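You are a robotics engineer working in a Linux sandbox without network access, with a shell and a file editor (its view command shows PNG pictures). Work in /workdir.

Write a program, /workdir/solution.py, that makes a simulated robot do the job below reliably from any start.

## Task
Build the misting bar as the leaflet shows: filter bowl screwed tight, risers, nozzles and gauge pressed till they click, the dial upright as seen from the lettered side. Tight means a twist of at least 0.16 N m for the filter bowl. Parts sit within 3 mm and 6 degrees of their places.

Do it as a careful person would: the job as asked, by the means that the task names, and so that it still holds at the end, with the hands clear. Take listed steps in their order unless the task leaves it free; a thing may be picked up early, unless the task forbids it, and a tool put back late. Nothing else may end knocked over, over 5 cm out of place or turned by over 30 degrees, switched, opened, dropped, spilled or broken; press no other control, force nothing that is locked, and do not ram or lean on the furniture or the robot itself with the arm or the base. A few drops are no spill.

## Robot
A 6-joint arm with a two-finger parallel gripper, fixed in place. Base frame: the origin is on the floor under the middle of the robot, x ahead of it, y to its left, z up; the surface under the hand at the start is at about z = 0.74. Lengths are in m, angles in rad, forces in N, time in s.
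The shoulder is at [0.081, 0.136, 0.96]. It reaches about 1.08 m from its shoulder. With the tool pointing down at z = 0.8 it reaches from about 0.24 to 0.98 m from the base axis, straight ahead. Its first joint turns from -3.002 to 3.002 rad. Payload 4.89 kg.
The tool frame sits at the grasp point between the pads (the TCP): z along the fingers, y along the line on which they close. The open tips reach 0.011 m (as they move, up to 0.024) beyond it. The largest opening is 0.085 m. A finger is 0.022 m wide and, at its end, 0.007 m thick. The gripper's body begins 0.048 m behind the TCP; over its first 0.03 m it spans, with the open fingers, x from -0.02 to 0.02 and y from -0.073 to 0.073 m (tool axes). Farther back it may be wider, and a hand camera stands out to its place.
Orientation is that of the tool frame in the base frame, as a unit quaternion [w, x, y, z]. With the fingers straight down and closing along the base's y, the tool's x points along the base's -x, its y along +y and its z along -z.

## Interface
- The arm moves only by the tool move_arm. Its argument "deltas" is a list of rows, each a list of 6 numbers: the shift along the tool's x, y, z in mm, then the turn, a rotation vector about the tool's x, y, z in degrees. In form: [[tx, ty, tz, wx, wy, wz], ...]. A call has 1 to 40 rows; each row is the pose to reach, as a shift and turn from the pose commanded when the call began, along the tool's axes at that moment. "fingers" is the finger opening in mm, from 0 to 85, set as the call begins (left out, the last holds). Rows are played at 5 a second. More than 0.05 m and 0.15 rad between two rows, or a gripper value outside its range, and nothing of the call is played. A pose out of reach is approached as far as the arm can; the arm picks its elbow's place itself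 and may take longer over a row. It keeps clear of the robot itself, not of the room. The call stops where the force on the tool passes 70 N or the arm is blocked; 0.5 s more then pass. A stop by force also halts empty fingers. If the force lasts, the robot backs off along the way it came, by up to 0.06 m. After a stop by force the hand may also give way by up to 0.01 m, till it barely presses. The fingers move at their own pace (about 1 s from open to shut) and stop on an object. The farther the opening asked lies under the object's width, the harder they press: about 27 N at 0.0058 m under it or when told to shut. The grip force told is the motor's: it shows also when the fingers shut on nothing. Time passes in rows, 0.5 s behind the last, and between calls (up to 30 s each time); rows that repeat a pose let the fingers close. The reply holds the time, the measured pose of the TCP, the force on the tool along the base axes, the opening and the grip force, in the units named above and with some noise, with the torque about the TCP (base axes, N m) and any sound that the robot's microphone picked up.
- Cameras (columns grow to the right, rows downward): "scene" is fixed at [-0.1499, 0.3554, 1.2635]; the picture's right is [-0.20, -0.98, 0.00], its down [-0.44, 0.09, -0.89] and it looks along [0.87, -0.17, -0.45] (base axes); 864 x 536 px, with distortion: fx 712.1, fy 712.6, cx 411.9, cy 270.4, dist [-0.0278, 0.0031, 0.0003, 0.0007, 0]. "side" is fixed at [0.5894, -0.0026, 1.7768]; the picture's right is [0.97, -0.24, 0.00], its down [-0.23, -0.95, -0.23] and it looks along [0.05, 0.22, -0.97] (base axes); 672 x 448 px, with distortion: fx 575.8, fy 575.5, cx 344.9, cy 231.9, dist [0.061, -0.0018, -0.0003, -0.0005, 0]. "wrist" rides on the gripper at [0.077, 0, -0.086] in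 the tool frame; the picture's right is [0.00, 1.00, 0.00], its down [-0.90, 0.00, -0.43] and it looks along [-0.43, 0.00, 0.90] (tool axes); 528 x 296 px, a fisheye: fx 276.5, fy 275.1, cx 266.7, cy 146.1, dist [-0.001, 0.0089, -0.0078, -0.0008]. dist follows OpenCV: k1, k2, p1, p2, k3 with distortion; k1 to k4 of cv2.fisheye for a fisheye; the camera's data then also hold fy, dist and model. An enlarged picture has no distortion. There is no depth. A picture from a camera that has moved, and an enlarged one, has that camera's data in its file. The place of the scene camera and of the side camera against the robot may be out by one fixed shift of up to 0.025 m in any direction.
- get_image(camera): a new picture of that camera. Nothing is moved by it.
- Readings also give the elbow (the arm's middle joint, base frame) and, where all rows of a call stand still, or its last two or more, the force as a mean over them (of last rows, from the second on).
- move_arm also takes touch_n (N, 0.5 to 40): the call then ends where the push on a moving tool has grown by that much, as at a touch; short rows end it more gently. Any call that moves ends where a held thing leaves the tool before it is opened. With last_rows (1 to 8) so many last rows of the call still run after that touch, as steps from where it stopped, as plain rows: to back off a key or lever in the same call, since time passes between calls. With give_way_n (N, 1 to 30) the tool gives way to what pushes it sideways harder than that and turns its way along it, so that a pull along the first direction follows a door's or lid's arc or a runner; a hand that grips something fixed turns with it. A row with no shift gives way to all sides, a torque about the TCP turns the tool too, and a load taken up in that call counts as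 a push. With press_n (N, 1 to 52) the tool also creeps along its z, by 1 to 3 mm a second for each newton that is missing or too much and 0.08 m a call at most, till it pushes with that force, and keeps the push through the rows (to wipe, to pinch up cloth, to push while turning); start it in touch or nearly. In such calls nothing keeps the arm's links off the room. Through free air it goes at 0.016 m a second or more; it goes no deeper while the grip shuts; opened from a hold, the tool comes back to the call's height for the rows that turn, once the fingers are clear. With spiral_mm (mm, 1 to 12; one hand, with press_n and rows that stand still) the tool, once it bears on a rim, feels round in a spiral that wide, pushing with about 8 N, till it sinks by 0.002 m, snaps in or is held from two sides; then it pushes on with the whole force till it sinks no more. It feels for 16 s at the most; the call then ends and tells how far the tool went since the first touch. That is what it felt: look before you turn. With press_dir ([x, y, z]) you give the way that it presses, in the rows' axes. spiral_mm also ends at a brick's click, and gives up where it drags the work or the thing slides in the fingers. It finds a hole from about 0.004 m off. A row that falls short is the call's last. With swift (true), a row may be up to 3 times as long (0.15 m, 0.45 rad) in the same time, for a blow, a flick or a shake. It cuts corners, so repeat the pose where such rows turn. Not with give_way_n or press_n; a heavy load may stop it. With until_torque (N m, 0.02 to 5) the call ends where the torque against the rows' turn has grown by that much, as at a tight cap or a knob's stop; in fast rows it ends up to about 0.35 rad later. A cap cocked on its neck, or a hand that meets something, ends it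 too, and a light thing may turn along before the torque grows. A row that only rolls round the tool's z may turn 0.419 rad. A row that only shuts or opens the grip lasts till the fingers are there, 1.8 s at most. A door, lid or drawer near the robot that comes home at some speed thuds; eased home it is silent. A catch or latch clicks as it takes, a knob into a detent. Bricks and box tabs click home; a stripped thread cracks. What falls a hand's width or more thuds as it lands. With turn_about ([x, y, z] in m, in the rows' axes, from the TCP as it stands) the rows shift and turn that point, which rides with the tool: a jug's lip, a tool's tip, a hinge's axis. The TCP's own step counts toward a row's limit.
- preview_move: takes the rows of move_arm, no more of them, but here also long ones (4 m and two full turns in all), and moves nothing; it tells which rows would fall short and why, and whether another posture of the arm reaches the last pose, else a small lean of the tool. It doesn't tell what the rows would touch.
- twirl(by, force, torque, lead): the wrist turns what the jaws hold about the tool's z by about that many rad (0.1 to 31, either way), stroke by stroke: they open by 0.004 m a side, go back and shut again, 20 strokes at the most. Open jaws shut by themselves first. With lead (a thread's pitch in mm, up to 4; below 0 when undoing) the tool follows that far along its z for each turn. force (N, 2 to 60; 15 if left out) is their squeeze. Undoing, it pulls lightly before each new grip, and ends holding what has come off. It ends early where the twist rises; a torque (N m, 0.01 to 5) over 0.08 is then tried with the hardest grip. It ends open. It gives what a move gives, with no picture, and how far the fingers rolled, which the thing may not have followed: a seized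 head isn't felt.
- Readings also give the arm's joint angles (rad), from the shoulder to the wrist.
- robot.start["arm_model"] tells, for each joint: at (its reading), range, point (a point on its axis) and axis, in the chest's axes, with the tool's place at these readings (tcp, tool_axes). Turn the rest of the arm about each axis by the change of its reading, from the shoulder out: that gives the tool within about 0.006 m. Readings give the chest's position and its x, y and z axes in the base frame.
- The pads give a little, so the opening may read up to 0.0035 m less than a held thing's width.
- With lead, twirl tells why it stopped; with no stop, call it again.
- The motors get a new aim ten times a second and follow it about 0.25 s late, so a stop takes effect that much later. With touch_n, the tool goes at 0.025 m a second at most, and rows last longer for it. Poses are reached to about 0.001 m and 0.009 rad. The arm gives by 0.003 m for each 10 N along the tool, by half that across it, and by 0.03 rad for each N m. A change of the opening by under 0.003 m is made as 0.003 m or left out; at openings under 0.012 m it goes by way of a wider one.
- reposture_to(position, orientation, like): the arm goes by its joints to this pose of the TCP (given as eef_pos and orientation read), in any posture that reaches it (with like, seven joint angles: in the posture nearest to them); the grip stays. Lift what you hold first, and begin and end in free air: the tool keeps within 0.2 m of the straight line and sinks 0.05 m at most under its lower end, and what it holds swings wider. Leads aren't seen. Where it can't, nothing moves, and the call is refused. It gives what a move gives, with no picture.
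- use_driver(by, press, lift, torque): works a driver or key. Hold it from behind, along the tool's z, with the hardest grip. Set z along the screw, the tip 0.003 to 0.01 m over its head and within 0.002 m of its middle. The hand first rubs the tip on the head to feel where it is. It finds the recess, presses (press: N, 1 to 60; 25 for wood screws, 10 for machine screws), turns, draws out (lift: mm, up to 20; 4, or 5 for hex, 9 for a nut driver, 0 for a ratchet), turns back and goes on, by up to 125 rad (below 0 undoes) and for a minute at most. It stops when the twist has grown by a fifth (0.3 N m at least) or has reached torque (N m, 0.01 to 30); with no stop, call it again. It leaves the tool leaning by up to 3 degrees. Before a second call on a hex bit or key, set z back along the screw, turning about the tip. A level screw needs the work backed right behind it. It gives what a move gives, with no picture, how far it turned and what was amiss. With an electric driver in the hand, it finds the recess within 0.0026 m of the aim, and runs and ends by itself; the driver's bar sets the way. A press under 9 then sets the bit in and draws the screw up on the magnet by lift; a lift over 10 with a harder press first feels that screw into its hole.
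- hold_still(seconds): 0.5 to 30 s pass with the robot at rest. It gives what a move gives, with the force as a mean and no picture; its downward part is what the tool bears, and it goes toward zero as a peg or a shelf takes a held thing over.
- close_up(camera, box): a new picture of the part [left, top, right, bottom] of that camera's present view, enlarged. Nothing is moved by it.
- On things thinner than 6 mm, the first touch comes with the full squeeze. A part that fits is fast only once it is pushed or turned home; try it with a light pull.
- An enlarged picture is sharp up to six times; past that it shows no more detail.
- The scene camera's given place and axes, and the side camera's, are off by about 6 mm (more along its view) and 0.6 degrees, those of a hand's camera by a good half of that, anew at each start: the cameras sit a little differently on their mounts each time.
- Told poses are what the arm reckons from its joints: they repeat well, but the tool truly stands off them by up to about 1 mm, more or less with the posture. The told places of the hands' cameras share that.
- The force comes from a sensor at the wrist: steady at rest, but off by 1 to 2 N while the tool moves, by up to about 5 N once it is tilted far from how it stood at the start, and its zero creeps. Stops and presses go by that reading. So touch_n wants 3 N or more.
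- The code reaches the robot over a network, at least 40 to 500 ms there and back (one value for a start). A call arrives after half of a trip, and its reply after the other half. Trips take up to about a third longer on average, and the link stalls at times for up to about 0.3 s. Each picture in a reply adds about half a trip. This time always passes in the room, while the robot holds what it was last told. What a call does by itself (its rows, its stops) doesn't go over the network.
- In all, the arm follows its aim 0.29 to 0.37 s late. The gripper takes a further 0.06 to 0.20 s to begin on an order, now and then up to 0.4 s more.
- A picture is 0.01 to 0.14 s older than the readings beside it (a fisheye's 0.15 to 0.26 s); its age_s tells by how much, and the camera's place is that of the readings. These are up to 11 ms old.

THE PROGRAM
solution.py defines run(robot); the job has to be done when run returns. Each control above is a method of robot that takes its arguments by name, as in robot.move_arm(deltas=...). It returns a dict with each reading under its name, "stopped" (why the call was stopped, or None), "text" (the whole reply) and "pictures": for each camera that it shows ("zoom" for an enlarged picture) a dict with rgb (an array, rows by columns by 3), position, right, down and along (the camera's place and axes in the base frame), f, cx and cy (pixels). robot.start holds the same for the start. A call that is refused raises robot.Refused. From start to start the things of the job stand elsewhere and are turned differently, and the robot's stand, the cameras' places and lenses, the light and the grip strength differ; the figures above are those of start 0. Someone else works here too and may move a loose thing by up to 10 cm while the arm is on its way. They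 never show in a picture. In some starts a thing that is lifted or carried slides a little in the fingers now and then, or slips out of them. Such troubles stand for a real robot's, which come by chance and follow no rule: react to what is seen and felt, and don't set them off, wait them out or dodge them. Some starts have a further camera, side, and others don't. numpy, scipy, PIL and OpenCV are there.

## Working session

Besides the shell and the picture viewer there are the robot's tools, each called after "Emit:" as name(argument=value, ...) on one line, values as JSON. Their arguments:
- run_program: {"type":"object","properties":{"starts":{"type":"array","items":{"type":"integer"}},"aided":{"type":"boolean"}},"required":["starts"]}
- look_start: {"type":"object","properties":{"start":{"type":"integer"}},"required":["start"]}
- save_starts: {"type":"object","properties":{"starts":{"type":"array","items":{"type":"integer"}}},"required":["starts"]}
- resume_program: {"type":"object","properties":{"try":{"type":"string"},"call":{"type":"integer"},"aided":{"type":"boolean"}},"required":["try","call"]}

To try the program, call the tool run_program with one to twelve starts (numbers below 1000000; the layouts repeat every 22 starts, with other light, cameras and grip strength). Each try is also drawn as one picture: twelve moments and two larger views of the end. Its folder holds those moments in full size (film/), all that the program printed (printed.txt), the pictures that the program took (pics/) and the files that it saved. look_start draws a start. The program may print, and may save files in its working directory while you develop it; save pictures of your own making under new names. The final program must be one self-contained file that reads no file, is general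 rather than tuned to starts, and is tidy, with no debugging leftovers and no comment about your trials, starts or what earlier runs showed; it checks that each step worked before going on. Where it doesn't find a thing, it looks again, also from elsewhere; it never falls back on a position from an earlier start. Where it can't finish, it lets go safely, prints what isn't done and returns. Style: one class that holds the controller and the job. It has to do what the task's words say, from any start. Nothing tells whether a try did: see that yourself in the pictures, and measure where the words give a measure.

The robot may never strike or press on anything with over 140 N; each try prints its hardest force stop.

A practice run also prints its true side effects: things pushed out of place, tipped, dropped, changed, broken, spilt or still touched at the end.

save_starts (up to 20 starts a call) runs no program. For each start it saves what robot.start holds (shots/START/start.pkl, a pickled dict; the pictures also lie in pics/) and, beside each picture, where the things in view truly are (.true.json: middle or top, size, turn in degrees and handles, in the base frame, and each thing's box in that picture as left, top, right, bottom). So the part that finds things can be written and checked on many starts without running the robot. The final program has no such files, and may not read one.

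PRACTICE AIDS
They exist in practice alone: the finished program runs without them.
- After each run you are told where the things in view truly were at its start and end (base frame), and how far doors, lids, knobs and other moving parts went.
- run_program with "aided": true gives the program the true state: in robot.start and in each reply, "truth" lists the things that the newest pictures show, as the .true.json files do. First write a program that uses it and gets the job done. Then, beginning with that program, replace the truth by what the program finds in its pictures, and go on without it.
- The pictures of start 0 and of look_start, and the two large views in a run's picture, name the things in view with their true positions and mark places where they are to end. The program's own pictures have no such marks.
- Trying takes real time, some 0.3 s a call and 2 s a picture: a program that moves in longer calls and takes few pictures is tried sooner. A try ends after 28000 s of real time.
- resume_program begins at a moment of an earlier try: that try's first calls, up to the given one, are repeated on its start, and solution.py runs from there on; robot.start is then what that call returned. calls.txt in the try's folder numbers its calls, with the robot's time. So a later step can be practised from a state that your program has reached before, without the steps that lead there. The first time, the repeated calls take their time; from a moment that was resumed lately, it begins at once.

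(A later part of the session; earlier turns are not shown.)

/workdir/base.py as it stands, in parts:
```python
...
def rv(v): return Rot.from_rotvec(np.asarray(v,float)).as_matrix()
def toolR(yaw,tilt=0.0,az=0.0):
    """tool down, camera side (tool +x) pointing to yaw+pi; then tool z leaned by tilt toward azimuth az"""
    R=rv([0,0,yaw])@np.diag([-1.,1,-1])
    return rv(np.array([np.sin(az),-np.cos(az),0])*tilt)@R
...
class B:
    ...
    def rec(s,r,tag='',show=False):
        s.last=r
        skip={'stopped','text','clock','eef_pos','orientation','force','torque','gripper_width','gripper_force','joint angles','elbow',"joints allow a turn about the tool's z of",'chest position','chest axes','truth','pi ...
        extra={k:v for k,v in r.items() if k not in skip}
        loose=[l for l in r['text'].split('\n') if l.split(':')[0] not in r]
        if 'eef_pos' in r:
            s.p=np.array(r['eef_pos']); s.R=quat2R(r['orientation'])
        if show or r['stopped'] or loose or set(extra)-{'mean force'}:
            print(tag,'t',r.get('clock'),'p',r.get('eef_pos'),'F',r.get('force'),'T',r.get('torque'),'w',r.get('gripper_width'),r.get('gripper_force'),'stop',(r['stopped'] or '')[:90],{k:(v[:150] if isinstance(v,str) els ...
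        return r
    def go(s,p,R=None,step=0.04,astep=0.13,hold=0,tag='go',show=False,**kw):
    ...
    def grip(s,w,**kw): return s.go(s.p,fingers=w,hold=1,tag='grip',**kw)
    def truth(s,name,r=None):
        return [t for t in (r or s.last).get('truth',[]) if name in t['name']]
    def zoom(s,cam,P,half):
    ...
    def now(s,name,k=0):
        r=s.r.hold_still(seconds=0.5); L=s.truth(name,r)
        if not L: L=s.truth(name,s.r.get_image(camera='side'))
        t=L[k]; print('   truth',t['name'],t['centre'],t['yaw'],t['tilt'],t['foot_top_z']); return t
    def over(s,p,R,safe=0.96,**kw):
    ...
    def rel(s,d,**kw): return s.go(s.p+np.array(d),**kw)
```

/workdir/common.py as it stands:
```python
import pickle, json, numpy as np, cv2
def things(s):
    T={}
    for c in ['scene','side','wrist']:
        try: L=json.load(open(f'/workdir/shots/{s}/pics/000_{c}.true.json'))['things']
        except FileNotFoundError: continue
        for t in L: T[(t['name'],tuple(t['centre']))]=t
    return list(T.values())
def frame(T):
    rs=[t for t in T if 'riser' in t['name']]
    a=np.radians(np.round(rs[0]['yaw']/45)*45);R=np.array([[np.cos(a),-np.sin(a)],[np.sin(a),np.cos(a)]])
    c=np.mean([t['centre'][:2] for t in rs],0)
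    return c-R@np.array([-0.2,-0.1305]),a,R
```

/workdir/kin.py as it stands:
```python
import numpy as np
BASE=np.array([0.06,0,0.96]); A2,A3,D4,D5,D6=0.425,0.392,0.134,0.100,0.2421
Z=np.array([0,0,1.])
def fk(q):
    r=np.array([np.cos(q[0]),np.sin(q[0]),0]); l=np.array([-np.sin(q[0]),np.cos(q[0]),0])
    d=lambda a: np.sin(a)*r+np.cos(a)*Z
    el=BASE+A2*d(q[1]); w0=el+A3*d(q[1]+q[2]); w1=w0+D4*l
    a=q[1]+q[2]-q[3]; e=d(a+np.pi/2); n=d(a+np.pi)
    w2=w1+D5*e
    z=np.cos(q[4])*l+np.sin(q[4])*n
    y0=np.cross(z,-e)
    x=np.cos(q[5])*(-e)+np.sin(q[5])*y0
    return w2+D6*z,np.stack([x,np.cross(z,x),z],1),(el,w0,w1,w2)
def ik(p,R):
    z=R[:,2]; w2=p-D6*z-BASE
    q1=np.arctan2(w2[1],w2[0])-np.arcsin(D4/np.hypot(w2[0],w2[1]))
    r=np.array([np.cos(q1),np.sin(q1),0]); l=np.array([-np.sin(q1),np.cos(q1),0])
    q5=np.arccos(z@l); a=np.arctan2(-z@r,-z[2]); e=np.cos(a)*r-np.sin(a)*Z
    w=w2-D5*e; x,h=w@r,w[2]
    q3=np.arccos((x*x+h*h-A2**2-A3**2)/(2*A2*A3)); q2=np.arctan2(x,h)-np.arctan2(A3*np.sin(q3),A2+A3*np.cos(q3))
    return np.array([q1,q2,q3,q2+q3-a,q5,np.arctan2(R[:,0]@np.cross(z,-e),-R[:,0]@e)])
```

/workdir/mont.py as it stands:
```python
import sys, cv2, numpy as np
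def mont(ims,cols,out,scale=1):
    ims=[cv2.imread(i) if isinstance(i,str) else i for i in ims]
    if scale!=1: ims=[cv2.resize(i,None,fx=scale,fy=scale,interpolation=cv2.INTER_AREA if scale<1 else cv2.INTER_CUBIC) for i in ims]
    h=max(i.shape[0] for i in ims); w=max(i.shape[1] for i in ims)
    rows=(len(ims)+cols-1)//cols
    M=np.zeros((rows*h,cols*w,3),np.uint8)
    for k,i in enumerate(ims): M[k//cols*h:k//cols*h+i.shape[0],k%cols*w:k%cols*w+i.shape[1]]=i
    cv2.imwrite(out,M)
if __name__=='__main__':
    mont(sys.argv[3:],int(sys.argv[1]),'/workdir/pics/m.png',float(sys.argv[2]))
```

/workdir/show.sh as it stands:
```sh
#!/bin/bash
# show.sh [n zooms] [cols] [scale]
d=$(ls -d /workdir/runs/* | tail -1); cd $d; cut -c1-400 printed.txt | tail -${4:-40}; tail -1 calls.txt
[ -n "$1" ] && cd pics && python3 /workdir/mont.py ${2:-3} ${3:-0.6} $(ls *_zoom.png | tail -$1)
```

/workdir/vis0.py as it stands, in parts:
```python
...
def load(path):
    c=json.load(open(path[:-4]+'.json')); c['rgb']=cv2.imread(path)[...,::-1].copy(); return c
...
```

View /workdir/pics/m.png

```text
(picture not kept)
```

```bash
cd /workdir; cat solution.py; tail -5 runs/014_start3/calls.txt; cat runs/014_start3/printed.txt | cut -c1-300 | tail -30
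```

```text
import sys; sys.path.insert(0,'/workdir')
from base import *
def run(robot):
    robot.start=robot.hold_still(seconds=0.5)
    b=B(robot); Z=np.array([0,0,1.])
    o=np.array([0.388,-0.5035,0.74]); a=np.radians(-135); Rb=rv([0,0,a])
    W=lambda x,y,z: o+Rb@np.array([x,y,z])
    R0=toolR(a+np.pi/2)
    b.rel(0.08*Z)
    t=b.now('gauge'); c=np.array(t['centre']); Rg=toolR(np.radians(t['yaw'])+np.pi/2)
    b.over(c,Rg,fingers=60); b.go(c+0.08*Z,Rg); t=b.now('gauge'); c=np.array(t['centre']); c[2]=0.74+0.044; b.go(c,Rg,step=0.02,hold=2); b.grip(30,show=True)
    P=W(0.069,0,0.052); b.over(P,R0); b.go(P+0.05*Z,R0,hold=2); b.go(P+0.05*Z,R0,hold=2); b.zoom('scene',P+0.01*Z,0.03); b.now('gauge')
    b.rel(-0.03*Z,step=0.002,touch_n=4,show=True); b.now('gauge')
    for F in (8,14,20,28):
        b.go(b.p,hold=8,press_n=F,show=True); b.now('gauge')
    b.grip(60); b.rel(0.06*Z); b.now('gauge')
    for n,x,L,off,sp in [('yellow riser',0.012,0.084,0,0),('green riser',-0.042,0.114,0.0015,0),('red riser',-0.096,0.069,0.0025,0),('blue riser',-0.150,0.099,0.0035,1)]:
        t=b.now(n); c=np.array(t['centre']); c[2]=0.75+L-0.012
        b.over(c,R0,fingers=35); b.go(c+0.04*Z,R0); b.go(c,R0,step=0.02,hold=2); b.grip(5,show=True); b.rel(0.03*Z,step=0.005,show=True)
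        P=W(x,off,0.052); b.over(P,R0,safe=1.0); g=P+(L-0.012+0.005)*Z; b.go(g,R0,hold=2); b.go(g,R0,hold=2); b.zoom('scene',P+0.01*Z,0.03); b.now(n)
        b.rel(-0.025*Z,step=0.002,touch_n=4,show=True); b.now(n)
        if sp: b.go(b.p,hold=3,press_n=25,spiral_mm=5,show=True); b.now(n)
        else:
          for F in (10,18,28):
            b.go(b.p,hold=8,press_n=F,show=True); b.now(n)
        b.grip(35); b.rel(0.06*Z); b.now(n)
271 481.6 s move_arm
272 482.6 s hold_still
273 485.0 s move_arm
274 486.1 s move_arm
275 487.2 s hold_still
   truth green riser [0.418, -0.474, 0.835] -135.0 1 [0.778, 0.892]
go t 396.8 p [0.4192, -0.4752, 0.8676] F [1.2, 3.4, 22.2] T [0.24, -0.01, 0.03] w 0.0141 20.5 stop  {'mean force': [0.38, 3.14, 20.63]} []
   truth green riser [0.418, -0.473, 0.835] -135.0 1 [0.778, 0.892]
   truth green riser [0.418, -0.473, 0.835] -135.0 0 [0.778, 0.892]
   truth red riser [0.492, -0.215, 0.784] -135.0 0 [0.75, 0.819]
q [-0.74  0.04  2.02  2.06  1.57  0.04]
grip t 415.4 p [0.4927, -0.2152, 0.8072] F [-0.1, -0.2, -0.1] T [0.01, -0.02, 0.04] w 0.0141 20.7 stop  {'mean force': [-0.15, -0.23, -0.04]} []
go t 417.5 p [0.493, -0.2151, 0.8371] F [0.4, -0.3, -0.2] T [0.02, 0.06, 0.02] w 0.0141 20.8 stop  {} []
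q [-1.06  0.25  1.66  1.91  1.57 -0.28]
   truth red riser [0.457, -0.437, 0.831] -135.0 0 [0.797, 0.866]
go t 430.6 p [0.4578, -0.4374, 0.8534] F [1.6, 1.3, 0.4] T [-0.03, 0.08, 0.04] w 0.0141 20.1 stop stopped in row 3: the force on the tool changed by as much as was asked; the commanded pos {} []
   truth red riser [0.458, -0.437, 0.831] -135.0 0 [0.796, 0.865]
go t 434.1 p [0.458, -0.4382, 0.851] F [2.9, 4.2, 10.7] T [-0.49, 0.49, -0.04] w 0.0141 20.2 stop  {'mean force': [2.47, 3.49, 8.43]} []
   truth red riser [0.458, -0.438, 0.828] -135.0 1 [0.793, 0.863]
go t 437.8 p [0.4584, -0.4379, 0.8494] F [3.2, 6.1, 17.8] T [-0.59, 0.67, -0.02] w 0.0141 20.3 stop  {'mean force': [3.27, 5.63, 16.47]} []
   truth red riser [0.458, -0.438, 0.827] -135.0 2 [0.792, 0.861]
go t 441.4 p [0.4585, -0.438, 0.8494] F [1.8, 8.4, 27.4] T [-0.53, 0.64, -0.04] w 0.0141 20.7 stop  {'mean force': [1.9, 8.13, 26.98]} []
   truth red riser [0.458, -0.438, 0.826] -135.0 1 [0.792, 0.861]
   truth red riser [0.391, -0.401, 0.751] 5.0 96 [0.737, 0.764]
   truth blue riser [0.418, -0.288, 0.799] -139.0 0 [0.75, 0.849]
q [-0.97 -0.02  2.07  2.06  1.57 -0.19]
grip t 459.5 p [0.4181, -0.2881, 0.8367] F [-0.2, -0.1, 0.3] T [-0.02, -0.03, 0.03] w 0.0141 20.7 stop  {'mean force': [-0.15, -0.36, 0.34]} []
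go t 461.6 p [0.4185, -0.2881, 0.867] F [0.0, -0.1, -0.2] T [0.0, 0.0, 0.02] w 0.0141 20.1 stop  {} []
q [-0.97  0.25  1.65  1.91  1.57 -0.18]
   truth blue riser [0.496, -0.4, 0.847] -139.0 0 [0.797, 0.896]
go t 473.5 p [0.4961, -0.3999, 0.8786] F [0.4, -0.1, 0.3] T [0.01, 0.03, 0.02] w 0.0141 20.2 stop stopped in row 5: the force on the tool changed by as much as was asked; the commanded pos {} []
   truth blue riser [0.496, -0.4, 0.842] -139.0 1 [0.792, 0.891]
go t 481.6 p [0.4958, -0.3958, 0.8588] F [-1.3, -0.8, -5.1] T [0.0, -0.01, 0.08] w 0.0141 19.7 stop stopped in row 4: it sank and bears again, or is held from two sides; the commanded pose i {'mean force': [-0.69, 0.39, 8.7], 'the tool went since the first touch': [-0.0002, 0.004, -0.0199], 'heard':
   truth blue riser [0.496, -0.395, 0.828] -139.0 0 [0.778, 0.877]
   truth blue riser [0.496, -0.395, 0.828] -140.0 0 [0.778, 0.877]
```

```bash
cd /workdir; python3 - <<'E'
from common import *
T=things(3); o,a,R=frame(T); print(o,np.degrees(a))
for t in T: print(t['name'],t['centre'],np.round(R.T@(np.array(t['centre'][:2])-o),3),t['yaw'])
E
cat > solution.py <<'E'
import sys; sys.path.insert(0,'/workdir')
from base import *
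def run(robot):
    robot.start=robot.hold_still(seconds=0.5)
    b=B(robot); Z=np.array([0,0,1.])
    o=np.array([0.388,-0.5035,0.74]); a=np.radians(-135); Rb=rv([0,0,a])
    W=lambda x,y,z: o+Rb@np.array([x,y,z])
    R0=toolR(a+np.pi/2)
    b.rel(0.08*Z)
    robot.get_image(camera='side')
    for k,(n,off) in enumerate([('yellow',0),('green',0.0015)]):
        r=robot.get_image(camera='side')
        L=[t for t in b.truth('strainer',r) if t['centre'][2]<0.76]
        L.sort(key=lambda t:np.hypot(*t['centre'][:2])); t=L[0]; c=np.array(t['centre']); c[2]=0.74+0.039
        top=np.array(b.now(n+' riser')['centre']); top[2]=b.now(n+' riser')['foot_top_z'][1]
        b.over(c,R0,fingers=30,safe=1.0); b.go(c+0.04*Z,R0); b.go(c,R0,step=0.02,hold=2); b.grip(3,show=True); b.rel(0.05*Z,hold=4)
        b.zoom('wrist',b.p+b.R[:,2]*0.025,0.03)
        g=top+(0.039+0.005)*Z+Rb@np.array([0,off,0]); b.over(g,R0,safe=1.0); b.go(g,R0,hold=2); b.go(g,R0,hold=4); b.zoom('wrist',b.p+b.R[:,2]*0.03,0.03); b.zoom('scene',top,0.03)
        b.rel(-0.025*Z,step=0.002,touch_n=3,show=True); print('top',top,[ (t['centre'],t['foot_top_z'],t['tilt']) for t in b.truth('strainer',robot.get_image(camera='side')) if t['centre'][2]>0.78])
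        b.grip(30); b.rel(0.03*Z,hold=4); b.zoom('scene',top,0.03); b.zoom('wrist',top,0.03)
        print('top',top,[ (t['centre'],t['foot_top_z'],t['tilt']) for t in b.truth('strainer',robot.get_image(camera='side')) if t['centre'][2]>0.78])
        b.rel(0.06*Z)
E
```

```text
[ 0.38785608 -0.50369879] -135.0
nozzle strainer [0.347, -0.737, 0.752] [0.194 0.136] -16.0
nozzle strainer [0.223, -0.758, 0.752] [0.296 0.063] 78.0
nozzle strainer [0.365, -0.42, 0.752] [-0.043 -0.075] -66.0
nozzle strainer [0.26, -0.794, 0.752] [0.296 0.115] 18.0
filter cartridge [0.266, -0.337, 0.763] [-0.032 -0.204] -102.0
blue riser [0.419, -0.288, 0.799] [-0.175 -0.131] -135.0
blue mist nozzle [0.645, -0.373, 0.751] [-0.274  0.089] -121.0
red riser [0.492, -0.215, 0.784] [-0.278 -0.131] -135.0
red mist nozzle [0.345, -0.27, 0.751] [-0.135 -0.196] 91.0
green riser [0.455, -0.252, 0.807] [-0.225 -0.131] -135.0
green mist nozzle [0.514, -0.305, 0.751] [-0.23  -0.051] 63.0
yellow riser [0.382, -0.325, 0.792] [-0.122 -0.131] -135.0
yellow mist nozzle [0.478, -0.595, 0.751] [0.001 0.128] -20.0
pressure gauge [0.63, -0.278, 0.761] [-0.331  0.012] -90.0
filter bowl [0.125, -0.591, 0.762] [ 0.248 -0.124] 137.0
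pumice jug [0.599, -0.117, 0.803] [-0.423 -0.124] 135.0
```

Emit:
resume_program(try="014_start3", call=275, aided=true)

```text
start 3: the program ran to its end; ended at 565 s after 55 calls; force stops 0; side effects: none; picture: runs/015_start3/film.png
truly, at the start (base frame, m): nozzle strainer middle [0.347, -0.737, 0.752], turned -16.0 degrees; nozzle strainer middle [0.223, -0.758, 0.752], turned 78.0 degrees; nozzle strainer middle [0.365, -0.42, 0.752], turned -66.0 degrees; nozzle strainer middle [0.26, -0.794, 0.752], turned 18.0 degrees; filter cartridge middle [0.266, -0.337, 0.763], turned -102.0 degrees; blue riser middle [0.419, -0.288, 0.799], turned -135.0 degrees; blue mist nozzle middle [0.645, -0.373, 0.751], turned -121.0 degrees; red riser middle [0.492, -0.215, 0.784], turned -135.0 degrees; red mist nozzle middle [0.345, -0.27, 0.751], turned 91.0 degrees; green riser middle [0.455, -0.252, 0.807], turned -135.0 degrees; green mist nozzle middle [0.514, -0.305, 0.751], turned 63.0 degrees; yellow riser middle [0.382, -0.325, 0.792], turned -135.0 degrees; yellow mist nozzle middle [0.478, -0.595, 0.751], turned -20.0 degrees; pressure gauge middle [0.63, -0.278, 0.761], turned -90.0 degrees; filter bowl middle [0.125, -0.591, 0.762], turned 137.0 degrees; pumice jug middle [0.599, -0.117, 0.803], turned 135.0 degrees
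truly, at the end (base frame, m): nozzle strainer middle [0.347, -0.737, 0.752], turned -16.0 degrees; nozzle strainer middle [0.223, -0.758, 0.752], turned 78.0 degrees; nozzle strainer middle [0.38, -0.512, 0.859], turned -65.0 degrees; nozzle strainer middle [0.26, -0.794, 0.752], turned 18.0 degrees; filter cartridge middle [0.292, -0.599, 0.809], turned -103.0 degrees; blue riser middle [0.496, -0.395, 0.828], turned -120.0 degrees; blue mist nozzle middle [0.645, -0.373, 0.751], turned -121.0 degrees; red riser middle [0.409, -0.383, 0.75], turned 174.0 degrees; red mist nozzle middle [0.345, -0.27, 0.751], turned 91.0 degrees; green riser middle [0.418, -0.473, 0.835], turned -135.0 degrees; green mist nozzle middle [0.514, -0.305, 0.751], turned 63.0 degrees; yellow riser middle [0.379, -0.512, 0.82], turned -135.0 degrees; yellow mist nozzle middle [0.478, -0.595, 0.751], turned -20.0 degrees; pressure gauge middle [0.338, -0.553, 0.799], turned -134.0 degrees; filter bowl middle [0.293, -0.598, 0.809], turned 124.0 degrees; misting manifold middle [0.388, -0.503, 0.77], turned -135.0 degrees
': '', 'hardest press of base, trunk or arm so far': '59 N', 'stops so far': 4} []
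grip t 542.1 p [0.2472, -0.7373, 0.8898] F [0.0, -0.3, -0.6] T [0.02, -0.01, 0.03] w 0.0037 0.0 stop  {'mean force': [0.08, -0.37, -0.37], 'hardest press of base, trunk or arm so far': '59 N', 'stops so far': 4} []
go t 544.0 p [0.2473, -0.7371, 0.9395] F [0.4, -0.3, -0.4] T [0.02, 0.04, 0.01] w 0.0037 0.0 stop  {'mean force': [0.4, 0.02, -0.18], 'hardest press of base, trunk or arm so far': '59 N', 'stops so far': 4} []
up t 545.2 p [0.2473, -0.7373, 1.0] F [-0.2, 0.3, -0.5] T [-0.05, -0.01, 0.0] w 0.0037 0.0 stop  {'hardest press of base, trunk or arm so far': '59 N', 'stops so far': 4} []
q [-1.15  0.26  1.65  1.91  1.57 -0.36]
over t 552.1 p [0.4192, -0.4741, 0.9998] F [0.1, -0.1, 0.4] T [0.01, -0.01, 0.03] w 0.0037 0.0 stop  {'hardest press of base, trunk or arm so far': '59 N', 'stops so far': 4} []
go t 553.0 p [0.4192, -0.4739, 1.0007] F [-0.1, -0.4, -0.1] T [0.03, -0.02, 0.03] w 0.0037 0.1 stop  {'hardest press of base, trunk or arm so far': '59 N', 'stops so far': 4} []
go t 554.5 p [0.4192, -0.474, 0.9356] F [0.5, 0.1, -0.2] T [-0.03, 0.06, 0.05] w 0.0037 0.0 stop  {'mean force': [0.64, -0.28, -0.41], 'hardest press of base, trunk or arm so far': '59 N', 'stops so far': 4} []
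go t 556.2 p [0.4192, -0.4738, 0.9357] F [0.1, -0.1, 0.0] T [-0.01, 0.0, 0.05] w 0.0037 0.1 stop  {'mean force': [0.18, -0.02, 0.09], 'hardest press of base, trunk or arm so far': '59 N', 'stops so far': 4} []
go t 559.7 p [0.4187, -0.4742, 0.9161] F [0.2, 0.1, -0.2] T [-0.06, 0.04, 0.04] w 0.0 6.0 stop stopped in row 12: the force on the tool changed by as much as was asked; the commanded po {'hardest press of base, trunk or arm so far': '59 N', 'stops so far': 4} []
top [ 0.418 -0.473  0.892] [([0.38, -0.512, 0.859], [0.847, 0.871], 0)]
grip t 561.3 p [0.4187, -0.4742, 0.9161] F [0.2, 0.2, -0.1] T [-0.04, 0.05, 0.06] w 0.03 0.1 stop  {'mean force': [0.49, 0.14, -0.11], 'hardest press of base, trunk or arm so far': '59 N', 'stops so far': 4} []
go t 563.0 p [0.4187, -0.4742, 0.9464] F [0.2, -0.2, -0.6] T [0.01, 0.03, 0.04] w 0.03 0.0 stop  {'mean force': [0.14, 0.04, -0.17], 'hardest press of base, trunk or arm so far': '59 N', 'stops so far': 4} []
top [ 0.418 -0.473  0.892] [([0.38, -0.512, 0.859], [0.847, 0.871], 0)]
go t 564.8 p [0.4186, -0.4739, 1.0069] F [0.1, 0.3, -0.3] T [-0.04, 0.01, 0.02] w 0.03 0.0 stop  {'hardest press of base, trunk or arm so far': '59 N', 'stops so far': 4} []
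```

```bash
cd /workdir; sed -i "s/'chest position','chest axes','truth','pictures'}/'chest position','chest axes','truth','pictures','hardest press of base, trunk or arm so far','stops so far'}/" base.py; grep -v '^up\|^over' runs/015_start3/printed.txt | cut -c1-330 | head -40; ./show.sh 10 5 0.6 1
```

```text
   truth yellow riser [0.379, -0.512, 0.82] -135.0 0 [0.778, 0.862]
   truth yellow riser [0.379, -0.512, 0.82] -135.0 0 [0.778, 0.862]
q [-1.2   0.08  1.86  1.94  1.57 -0.42]
grip t 505.1 p [0.3646, -0.4196, 0.7792] F [0.0, 0.1, 0.0] T [-0.04, 0.01, 0.03] w 0.0118 20.4 stop  {'mean force': [-0.15, 0.11, -0.08]} []
q [-1.24  0.28  1.62  1.9   1.57 -0.45]
go t 519.4 p [0.3789, -0.5114, 0.8865] F [-0.3, -0.1, 0.1] T [0.0, -0.05, 0.04] w 0.0118 20.4 stop stopped in row 12: the force on the tool changed by as much as was asked; the commanded po {} []
top [ 0.379 -0.512  0.862] [([0.38, -0.512, 0.859], [0.847, 0.871], 0)]
top [ 0.379 -0.512  0.862] [([0.38, -0.512, 0.859], [0.847, 0.871], 0)]
   truth green riser [0.418, -0.473, 0.835] -135.0 0 [0.778, 0.892]
   truth green riser [0.418, -0.473, 0.835] -135.0 0 [0.778, 0.892]
q [-1.53  0.7   0.98  1.68  1.57 -0.75]
go t 536.1 p [0.2387, -0.744, 1.0018] F [0.3, 0.2, 0.2] T [-0.02, 0.05, 0.04] w 0.0296 0.2 stop stopped in row 1: the arm was blocked (forearm on something outside); the commanded pose i {'the forearm leant on something, up to 52 N': '', 'hardest press of base, trunk or arm so far': '59 N', 'stops so far': 2} []
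go t 538.0 p [0.2471, -0.7381, 0.9667] F [0.2, 0.1, -0.4] T [-0.01, 0.02, 0.04] w 0.0296 0.1 stop stopped in row 3: the arm was blocked; the commanded pose is now the measured one {'the forearm leant on something, up to 65 N': '', 'hardest press of base, trunk or arm so far': '59 N', 'stops so far': 3} []
go t 540.6 p [0.2471, -0.7373, 0.8896] F [0.1, -0.3, -0.3] T [0.01, -0.01, 0.03] w 0.0296 0.1 stop stopped in row 6: the arm was blocked (forearm on something outside); the commanded pose i {'the forearm leant on something, up to 32 N': '', 'hardest press of base, trunk or arm so far': '59 N', 'stops so far': 4} []
grip t 542.1 p [0.2472, -0.7373, 0.8898] F [0.0, -0.3, -0.6] T [0.02, -0.01, 0.03] w 0.0037 0.0 stop  {'mean force': [0.08, -0.37, -0.37], 'hardest press of base, trunk or arm so far': '59 N', 'stops so far': 4} []
go t 544.0 p [0.2473, -0.7371, 0.9395] F [0.4, -0.3, -0.4] T [0.02, 0.04, 0.01] w 0.0037 0.0 stop  {'mean force': [0.4, 0.02, -0.18], 'hardest press of base, trunk or arm so far': '59 N', 'stops so far': 4} []
q [-1.15  0.26  1.65  1.91  1.57 -0.36]
go t 553.0 p [0.4192, -0.4739, 1.0007] F [-0.1, -0.4, -0.1] T [0.03, -0.02, 0.03] w 0.0037 0.1 stop  {'hardest press of base, trunk or arm so far': '59 N', 'stops so far': 4} []
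go t 554.5 p [0.4192, -0.474, 0.9356] F [0.5, 0.1, -0.2] T [-0.03, 0.06, 0.05] w 0.0037 0.0 stop  {'mean force': [0.64, -0.28, -0.41], 'hardest press of base, trunk or arm so far': '59 N', 'stops so far': 4} []
go t 556.2 p [0.4192, -0.4738, 0.9357] F [0.1, -0.1, 0.0] T [-0.01, 0.0, 0.05] w 0.0037 0.1 stop  {'mean force': [0.18, -0.02, 0.09], 'hardest press of base, trunk or arm so far': '59 N', 'stops so far': 4} []
go t 559.7 p [0.4187, -0.4742, 0.9161] F [0.2, 0.1, -0.2] T [-0.06, 0.04, 0.04] w 0.0 6.0 stop stopped in row 12: the force on the tool changed by as much as was asked; the commanded po {'hardest press of base, trunk or arm so far': '59 N', 'stops so far': 4} []
top [ 0.418 -0.473  0.892] [([0.38, -0.512, 0.859], [0.847, 0.871], 0)]
grip t 561.3 p [0.4187, -0.4742, 0.9161] F [0.2, 0.2, -0.1] T [-0.04, 0.05, 0.06] w 0.03 0.1 stop  {'mean force': [0.49, 0.14, -0.11], 'hardest press of base, trunk or arm so far': '59 N', 'stops so far': 4} []
go t 563.0 p [0.4187, -0.4742, 0.9464] F [0.2, -0.2, -0.6] T [0.01, 0.03, 0.04] w 0.03 0.0 stop  {'mean force': [0.14, 0.04, -0.17], 'hardest press of base, trunk or arm so far': '59 N', 'stops so far': 4} []
top [ 0.418 -0.473  0.892] [([0.38, -0.512, 0.859], [0.847, 0.871], 0)]
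go t 564.8 p [0.4186, -0.4739, 1.0069] F [0.1, 0.3, -0.3] T [-0.04, 0.01, 0.02] w 0.03 0.0 stop  {'hardest press of base, trunk or arm so far': '59 N', 'stops so far': 4} []
go t 564.8 p [0.4186, -0.4739, 1.0069] F [0.1, 0.3, -0.3] T [-0.04, 0.01, 0.02] w 0.03 0.0 stop  {'hardest press of base, trunk or arm so far': '59 N', 'stops so far': 4} []
330 564.8 s move_arm
```

View /workdir/pics/m.png

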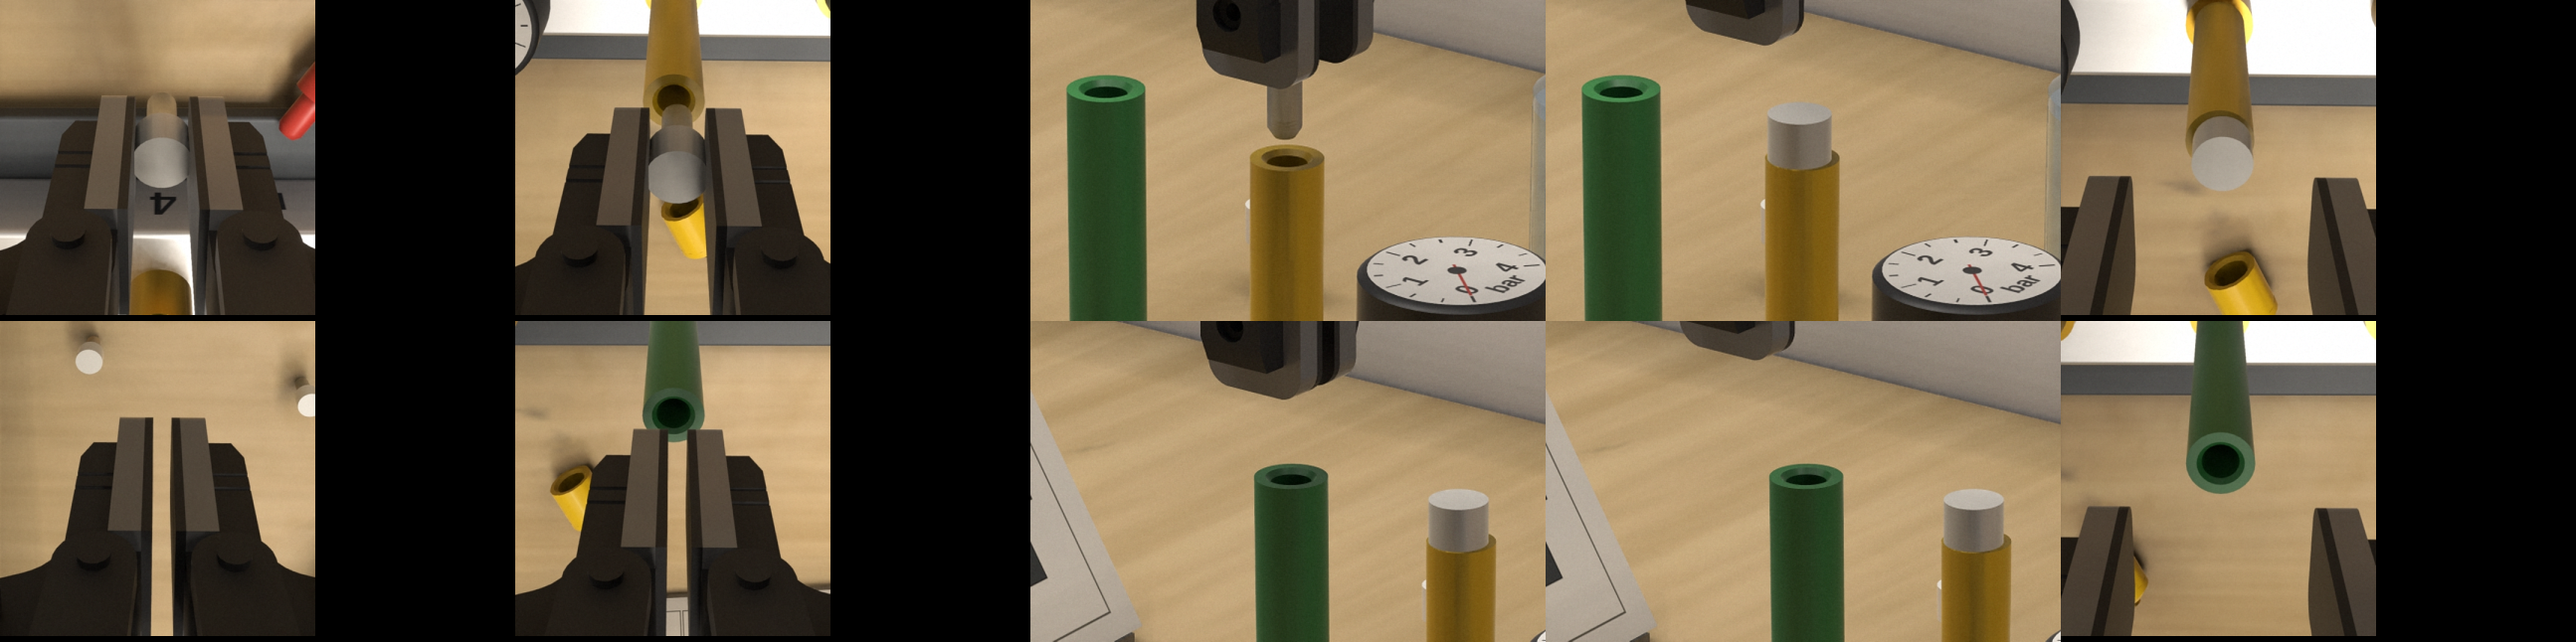

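```bash
cd /workdir
python3 - <<'E'
from kin import *; from base import *
o=np.array([0.388,-0.5035,0.74]); a=np.radians(-135); Rb=rv([0,0,a]); R0=toolR(a+np.pi/2)
for p in ([0.2387,-0.744,1.0018],[0.2471,-0.7381,0.9667],[0.2471,-0.7373,0.8896]):
    q=ik(np.array(p),R0); print(q.round(2),[np.round(Rb.T@(x-o),3) for x in fk(q)[2]])
import pickle
from common import *
for s in range(22):
    d=pickle.load(open(f'shots/{s}/start.pkl','rb')); c=d['pictures']['scene']; o,a,R=frame(things(s))
    P=c['position']+c['along']*(0.74-c['position'][2])/c['along'][2]
    print(s,int(np.degrees(a)),'axis hit',np.round(R.T@(P[:2]-o),2),'cam',np.round(R.T@(c['position'][:2]-o),2),round(c['position'][2],2),'base',np.round(R.T@(np.array([0.06,0])-o),2),'eef',np.round(R.T@(np.array(d['eef_pos'][:2])-o),2),d['eef_pos'][2],np.round(d['joint angles'],1))
E
sed -n '20,32p' runs/015_start3/calls.txt; grep -n "52[0-9]\.[0-9] s" runs/015_start3/calls.txt
```

```text
[-1.51  0.67  1.02  1.7   1.57 -0.73] [array([ 0.051, -0.39 ,  0.553]), array([ 0.309, -0.099,  0.504]), array([ 0.209, -0.01 ,  0.504]), array([0.276, 0.064, 0.504])]
[-1.5   0.68  1.11  1.78  1.57 -0.71] [array([ 0.05 , -0.387,  0.551]), array([ 0.301, -0.097,  0.469]), array([ 0.2  , -0.009,  0.469]), array([0.266, 0.066, 0.469])]
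[-1.5   0.73  1.21  1.95  1.57 -0.71] [array([ 0.062, -0.373,  0.536]), array([ 0.301, -0.098,  0.392]), array([ 0.199, -0.01 ,  0.392]), array([0.265, 0.066, 0.392])]
0 -45 axis hit [ 0.17 -0.02] cam [-0.69 -0.59] 1.26 base [-0.29 -0.69] eef [ 0.02 -0.29] 1.0344 [-0.2  0.   0.   1.8  1.8  1.6 -0.2]
1 0 axis hit [ 0.07 -0.26] cam [-0.62  0.6 ] 1.26 base [-0.37 -0.83] eef [-0.59 -0.38] 1.0605 [1.8 0.  0.  1.8 1.8 1.6 1.7]
2 -90 axis hit [0.35 0.11] cam [-0.69 -0.58] 1.16 base [-0.23 -0.62] eef [-0.32 -0.11] 0.9913 [-0.1  0.1  0.   1.9  2.   1.6 -0.1]
3 -135 axis hit [0.27 0.18] cam [-0.7  -0.52] 1.2 base [-0.12 -0.59] eef [-0.28 -0.02] 1.0424 [-0.7  0.2  0.   1.6  1.8  1.6 -0.7]
4 0 axis hit [ 0.3  -0.13] cam [-0.88 -0.22] 1.2 base [-0.37 -0.73] eef [ 0.1  -0.54] 1.0681 [0.1 0.  0.  1.8 1.8 1.6 0.1]
5 0 axis hit [ 0.22 -0.18] cam [-0.77 -0.02] 1.18 base [-0.42 -0.73] eef [-0.13 -0.35] 0.9958 [0.6 0.  0.  2.  2.  1.6 0.6]
6 0 axis hit [0.11 0.12] cam [-0.67 -0.61] 1.24 base [-0.37 -0.73] eef [-0.22 -0.13] 1.0339 [1.1 0.3 0.  1.5 1.8 1.6 1.1]
7 0 axis hit [0.45 0.42] cam [-0.71 -0.61] 1.07 base [-0.27 -0.78] eef [-0.12 -0.33] 1.0896 [ 1.  -0.1  0.   1.8  1.7  1.6  1. ]
8 -90 axis hit [ 0.56 -0.35] cam [-0.8   0.17] 1.05 base [-0.33 -0.52] eef [ 0.12 -0.19] 1.0399 [-1.2  0.2  0.   1.7  1.8  1.6 -1.2]
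9 0 axis hit [ 0.1  -0.18] cam [-0.81  0.31] 1.21 base [-0.27 -0.68] eef [ 0.06 -0.34] 1.0609 [ 0.5 -0.1  0.   1.8  1.8  1.6  0.5]
10 0 axis hit [ 0.03 -0.23] cam [-0.66  0.42] 1.23 base [-0.42 -0.73] eef [-0.42 -0.2 ] 1.0218 [1.3 0.1 0.  1.8 1.9 1.6 1.3]
11 0 axis hit [0.15 0.1 ] cam [-0.8 -0.6] 1.24 base [-0.32 -0.73] eef [-0.54 -0.15] 0.9927 [1.7 0.3 0.  1.6 1.9 1.6 1.7]
12 0 axis hit [0.28 0.03] cam [-0.74 -0.39] 1.22 base [-0.37 -0.73] eef [ 0.03 -0.39] 1.0236 [0.4 0.1 0.  1.8 1.9 1.6 0.4]
13 -135 axis hit [ 0.18 -0.09] cam [-0.82 -0.26] 1.28 base [-0.37 -0.64] eef [-0.09 -0.28] 1.0244 [-1.7 -0.1  0.   2.   1.9  1.6 -1.7]
14 0 axis hit [0.26 0.09] cam [-0.73 -0.71] 1.29 base [-0.37 -0.78] eef [-0.55 -0.3 ] 1.0908 [1.7 0.  0.  1.7 1.7 1.6 1.7]
15 -45 axis hit [0.25 0.05] cam [-0.72 -0.47] 1.2 base [ 0.01 -0.74] eef [ 0.03 -0.2 ] 1.0882 [0.5 0.1 0.  1.6 1.7 1.6 0.5]
16 0 axis hit [0.39 0.1 ] cam [-0.76 -0.51] 1.15 base [-0.32 -0.68] eef [ 0.16 -0.33] 1.0616 [0.4 0.2 0.  1.5 1.8 1.6 0.4]
17 0 axis hit [ 0.13 -0.04] cam [-0.77 -0.51] 1.26 base [-0.37 -0.78] eef [-0.3  -0.37] 1.0371 [ 1.1 -0.2  0.   2.   1.8  1.6  1.1]
18 0 axis hit [ 0.2  -0.04] cam [-0.87 -0.3 ] 1.25 base [-0.32 -0.78] eef [-0.32 -0.32] 1.0016 [ 1.3 -0.1  0.   2.   1.9  1.6  1.3]
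19 0 axis hit [0.41 0.12] cam [-0.82 -0.36] 1.13 base [-0.42 -0.68] eef [-0.39 -0.05] 1.0063 [1.3 0.3 0.  1.5 1.9 1.6 1.3]
20 0 axis hit [0.39 0.05] cam [-0.85 -0.48] 1.2 base [-0.42 -0.73] eef [ 0.04 -0.54] 1.0407 [0.1 0.  0.  1.8 1.8 1.6 0.1]
21 -135 axis hit [0.16 0.09] cam [-0.69 -0.61] 1.21 base [-0.17 -0.64] eef [ 0.04 -0.21] 1.0921 [-1.5 -0.1  0.   1.8  1.7  1.6 -1.5]
20 27.3 s move_arm
21 28.4 s hold_still
22 30.4 s move_arm
23 31.6 s move_arm
24 32.6 s hold_still
25 32.8 s close_up
26 33.9 s hold_still
27 35.0 s hold_still
28 36.1 s move_arm
29 39.4 s move_arm
30 40.3 s move_arm
31 41.8 s move_arm
32 43.4 s move_arm
299:299 521.0 s move_arm
300:300 522.8 s move_arm
301:301 522.8 s close_up
302:302 523.0 s close_up
303:303 523.1 s get_image
304:304 524.3 s move_arm
305:305 524.4 s get_image
306:306 525.5 s hold_still
307:307 526.6 s hold_still
308:308 527.5 s move_arm
```

```bash
cd /workdir; cat > solution.py <<'E'
import sys; sys.path.insert(0,'/workdir')
from base import *
def run(robot):
    robot.start=robot.hold_still(seconds=0.5)
    b=B(robot); Z=np.array([0,0,1.])
    o=np.array([0.388,-0.5035,0.74]); a=np.radians(-135); Rb=rv([0,0,a])
    W=lambda x,y,z: o+Rb@np.array([x,y,z])
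    for n,m,mode in [('red','yellow',0),('blue','green',1)]:
        t=b.now(n+' mist'); c=np.array(t['centre']); y=np.radians(t['yaw']); ax=np.array([np.cos(y),np.sin(y),0])
        tt=b.now(m+' riser'); top=np.array(tt['centre']); top[2]=tt['foot_top_z'][1]
        z=(-ax-Z)/2**.5; x=(-ax+Z)/2**.5; Rg=np.stack([x,np.cross(z,x),z],1)
        g=c+0.003*Z-0.022*z
        b.over(g-0.06*z,Rg,fingers=40,safe=1.0); b.go(g-0.06*z,Rg,hold=4); b.zoom('wrist',c,0.04); b.go(g,Rg,step=0.005,touch_n=4,show=True); b.go(b.p,hold=4); b.zoom('wrist',c,0.04)
        b.grip(10,show=True); inh=b.R.T@(c-b.p); b.rel(0.05*Z,hold=4); b.zoom('wrist',b.p+b.R@inh,0.03); b.zoom('scene',b.p+b.R@inh,0.04); b.now(n+' mist')
        h=Rb@np.array([0,1.,0]); z=(h-Z)/2**.5; x=(-h-Z)/2**.5; Rp=np.stack([x,np.cross(z,x),z],1)
        P=top+(0.0155+0.009+0.006)*Z-Rp@inh
        b.over(P,Rp,safe=1.02); b.go(P,Rp,hold=2); b.go(P,Rp,hold=4); b.zoom('wrist',top+0.01*Z,0.04); b.zoom('scene',top+0.01*Z,0.03); t=b.now(n+' mist')
        e=top-np.array(t['centre']); e[2]=0; print('err',e); b.rel(e,hold=2)
        b.rel(-0.04*Z,step=0.002,touch_n=4,show=True); b.now(n+' mist'); b.zoom('scene',top+0.01*Z,0.03)
        if mode==0:
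            for F in (8,12,16,20,24):
                r=b.go(b.p,hold=8,press_n=F,press_dir=[float(v) for v in b.R.T@-Z],show=True); b.now(n+' mist')
                if 'heard' in r: break
            b.rel(0.01*Z,step=0.001,touch_n=6,show=True); b.now(n+' mist')
            b.grip(40); b.go(b.p-0.05*b.R[:,2],hold=4); b.now(n+' mist'); b.zoom('scene',top+0.01*Z,0.03); b.zoom('wrist',top+0.01*Z,0.04)
        else:
            b.grip(40); b.go(b.p-0.05*b.R[:,2],hold=4); t=b.now(n+' mist'); b.zoom('scene',top+0.01*Z,0.03)
            R0=toolR(a+np.pi/2); P=top.copy(); P[2]=t['foot_top_z'][1]+0.024+0.01
            b.over(P,R0,safe=1.02,fingers=0); b.go(P,R0,hold=2); b.rel(-0.02*Z,step=0.002,touch_n=4,show=True)
            b.rel(-0.025*Z,step=0.001,touch_n=30,show=True); b.rel(0.05*Z,show=True); b.now(n+' mist'); b.zoom('scene',top+0.01*Z,0.03)
E
```

```text
(no output)
```

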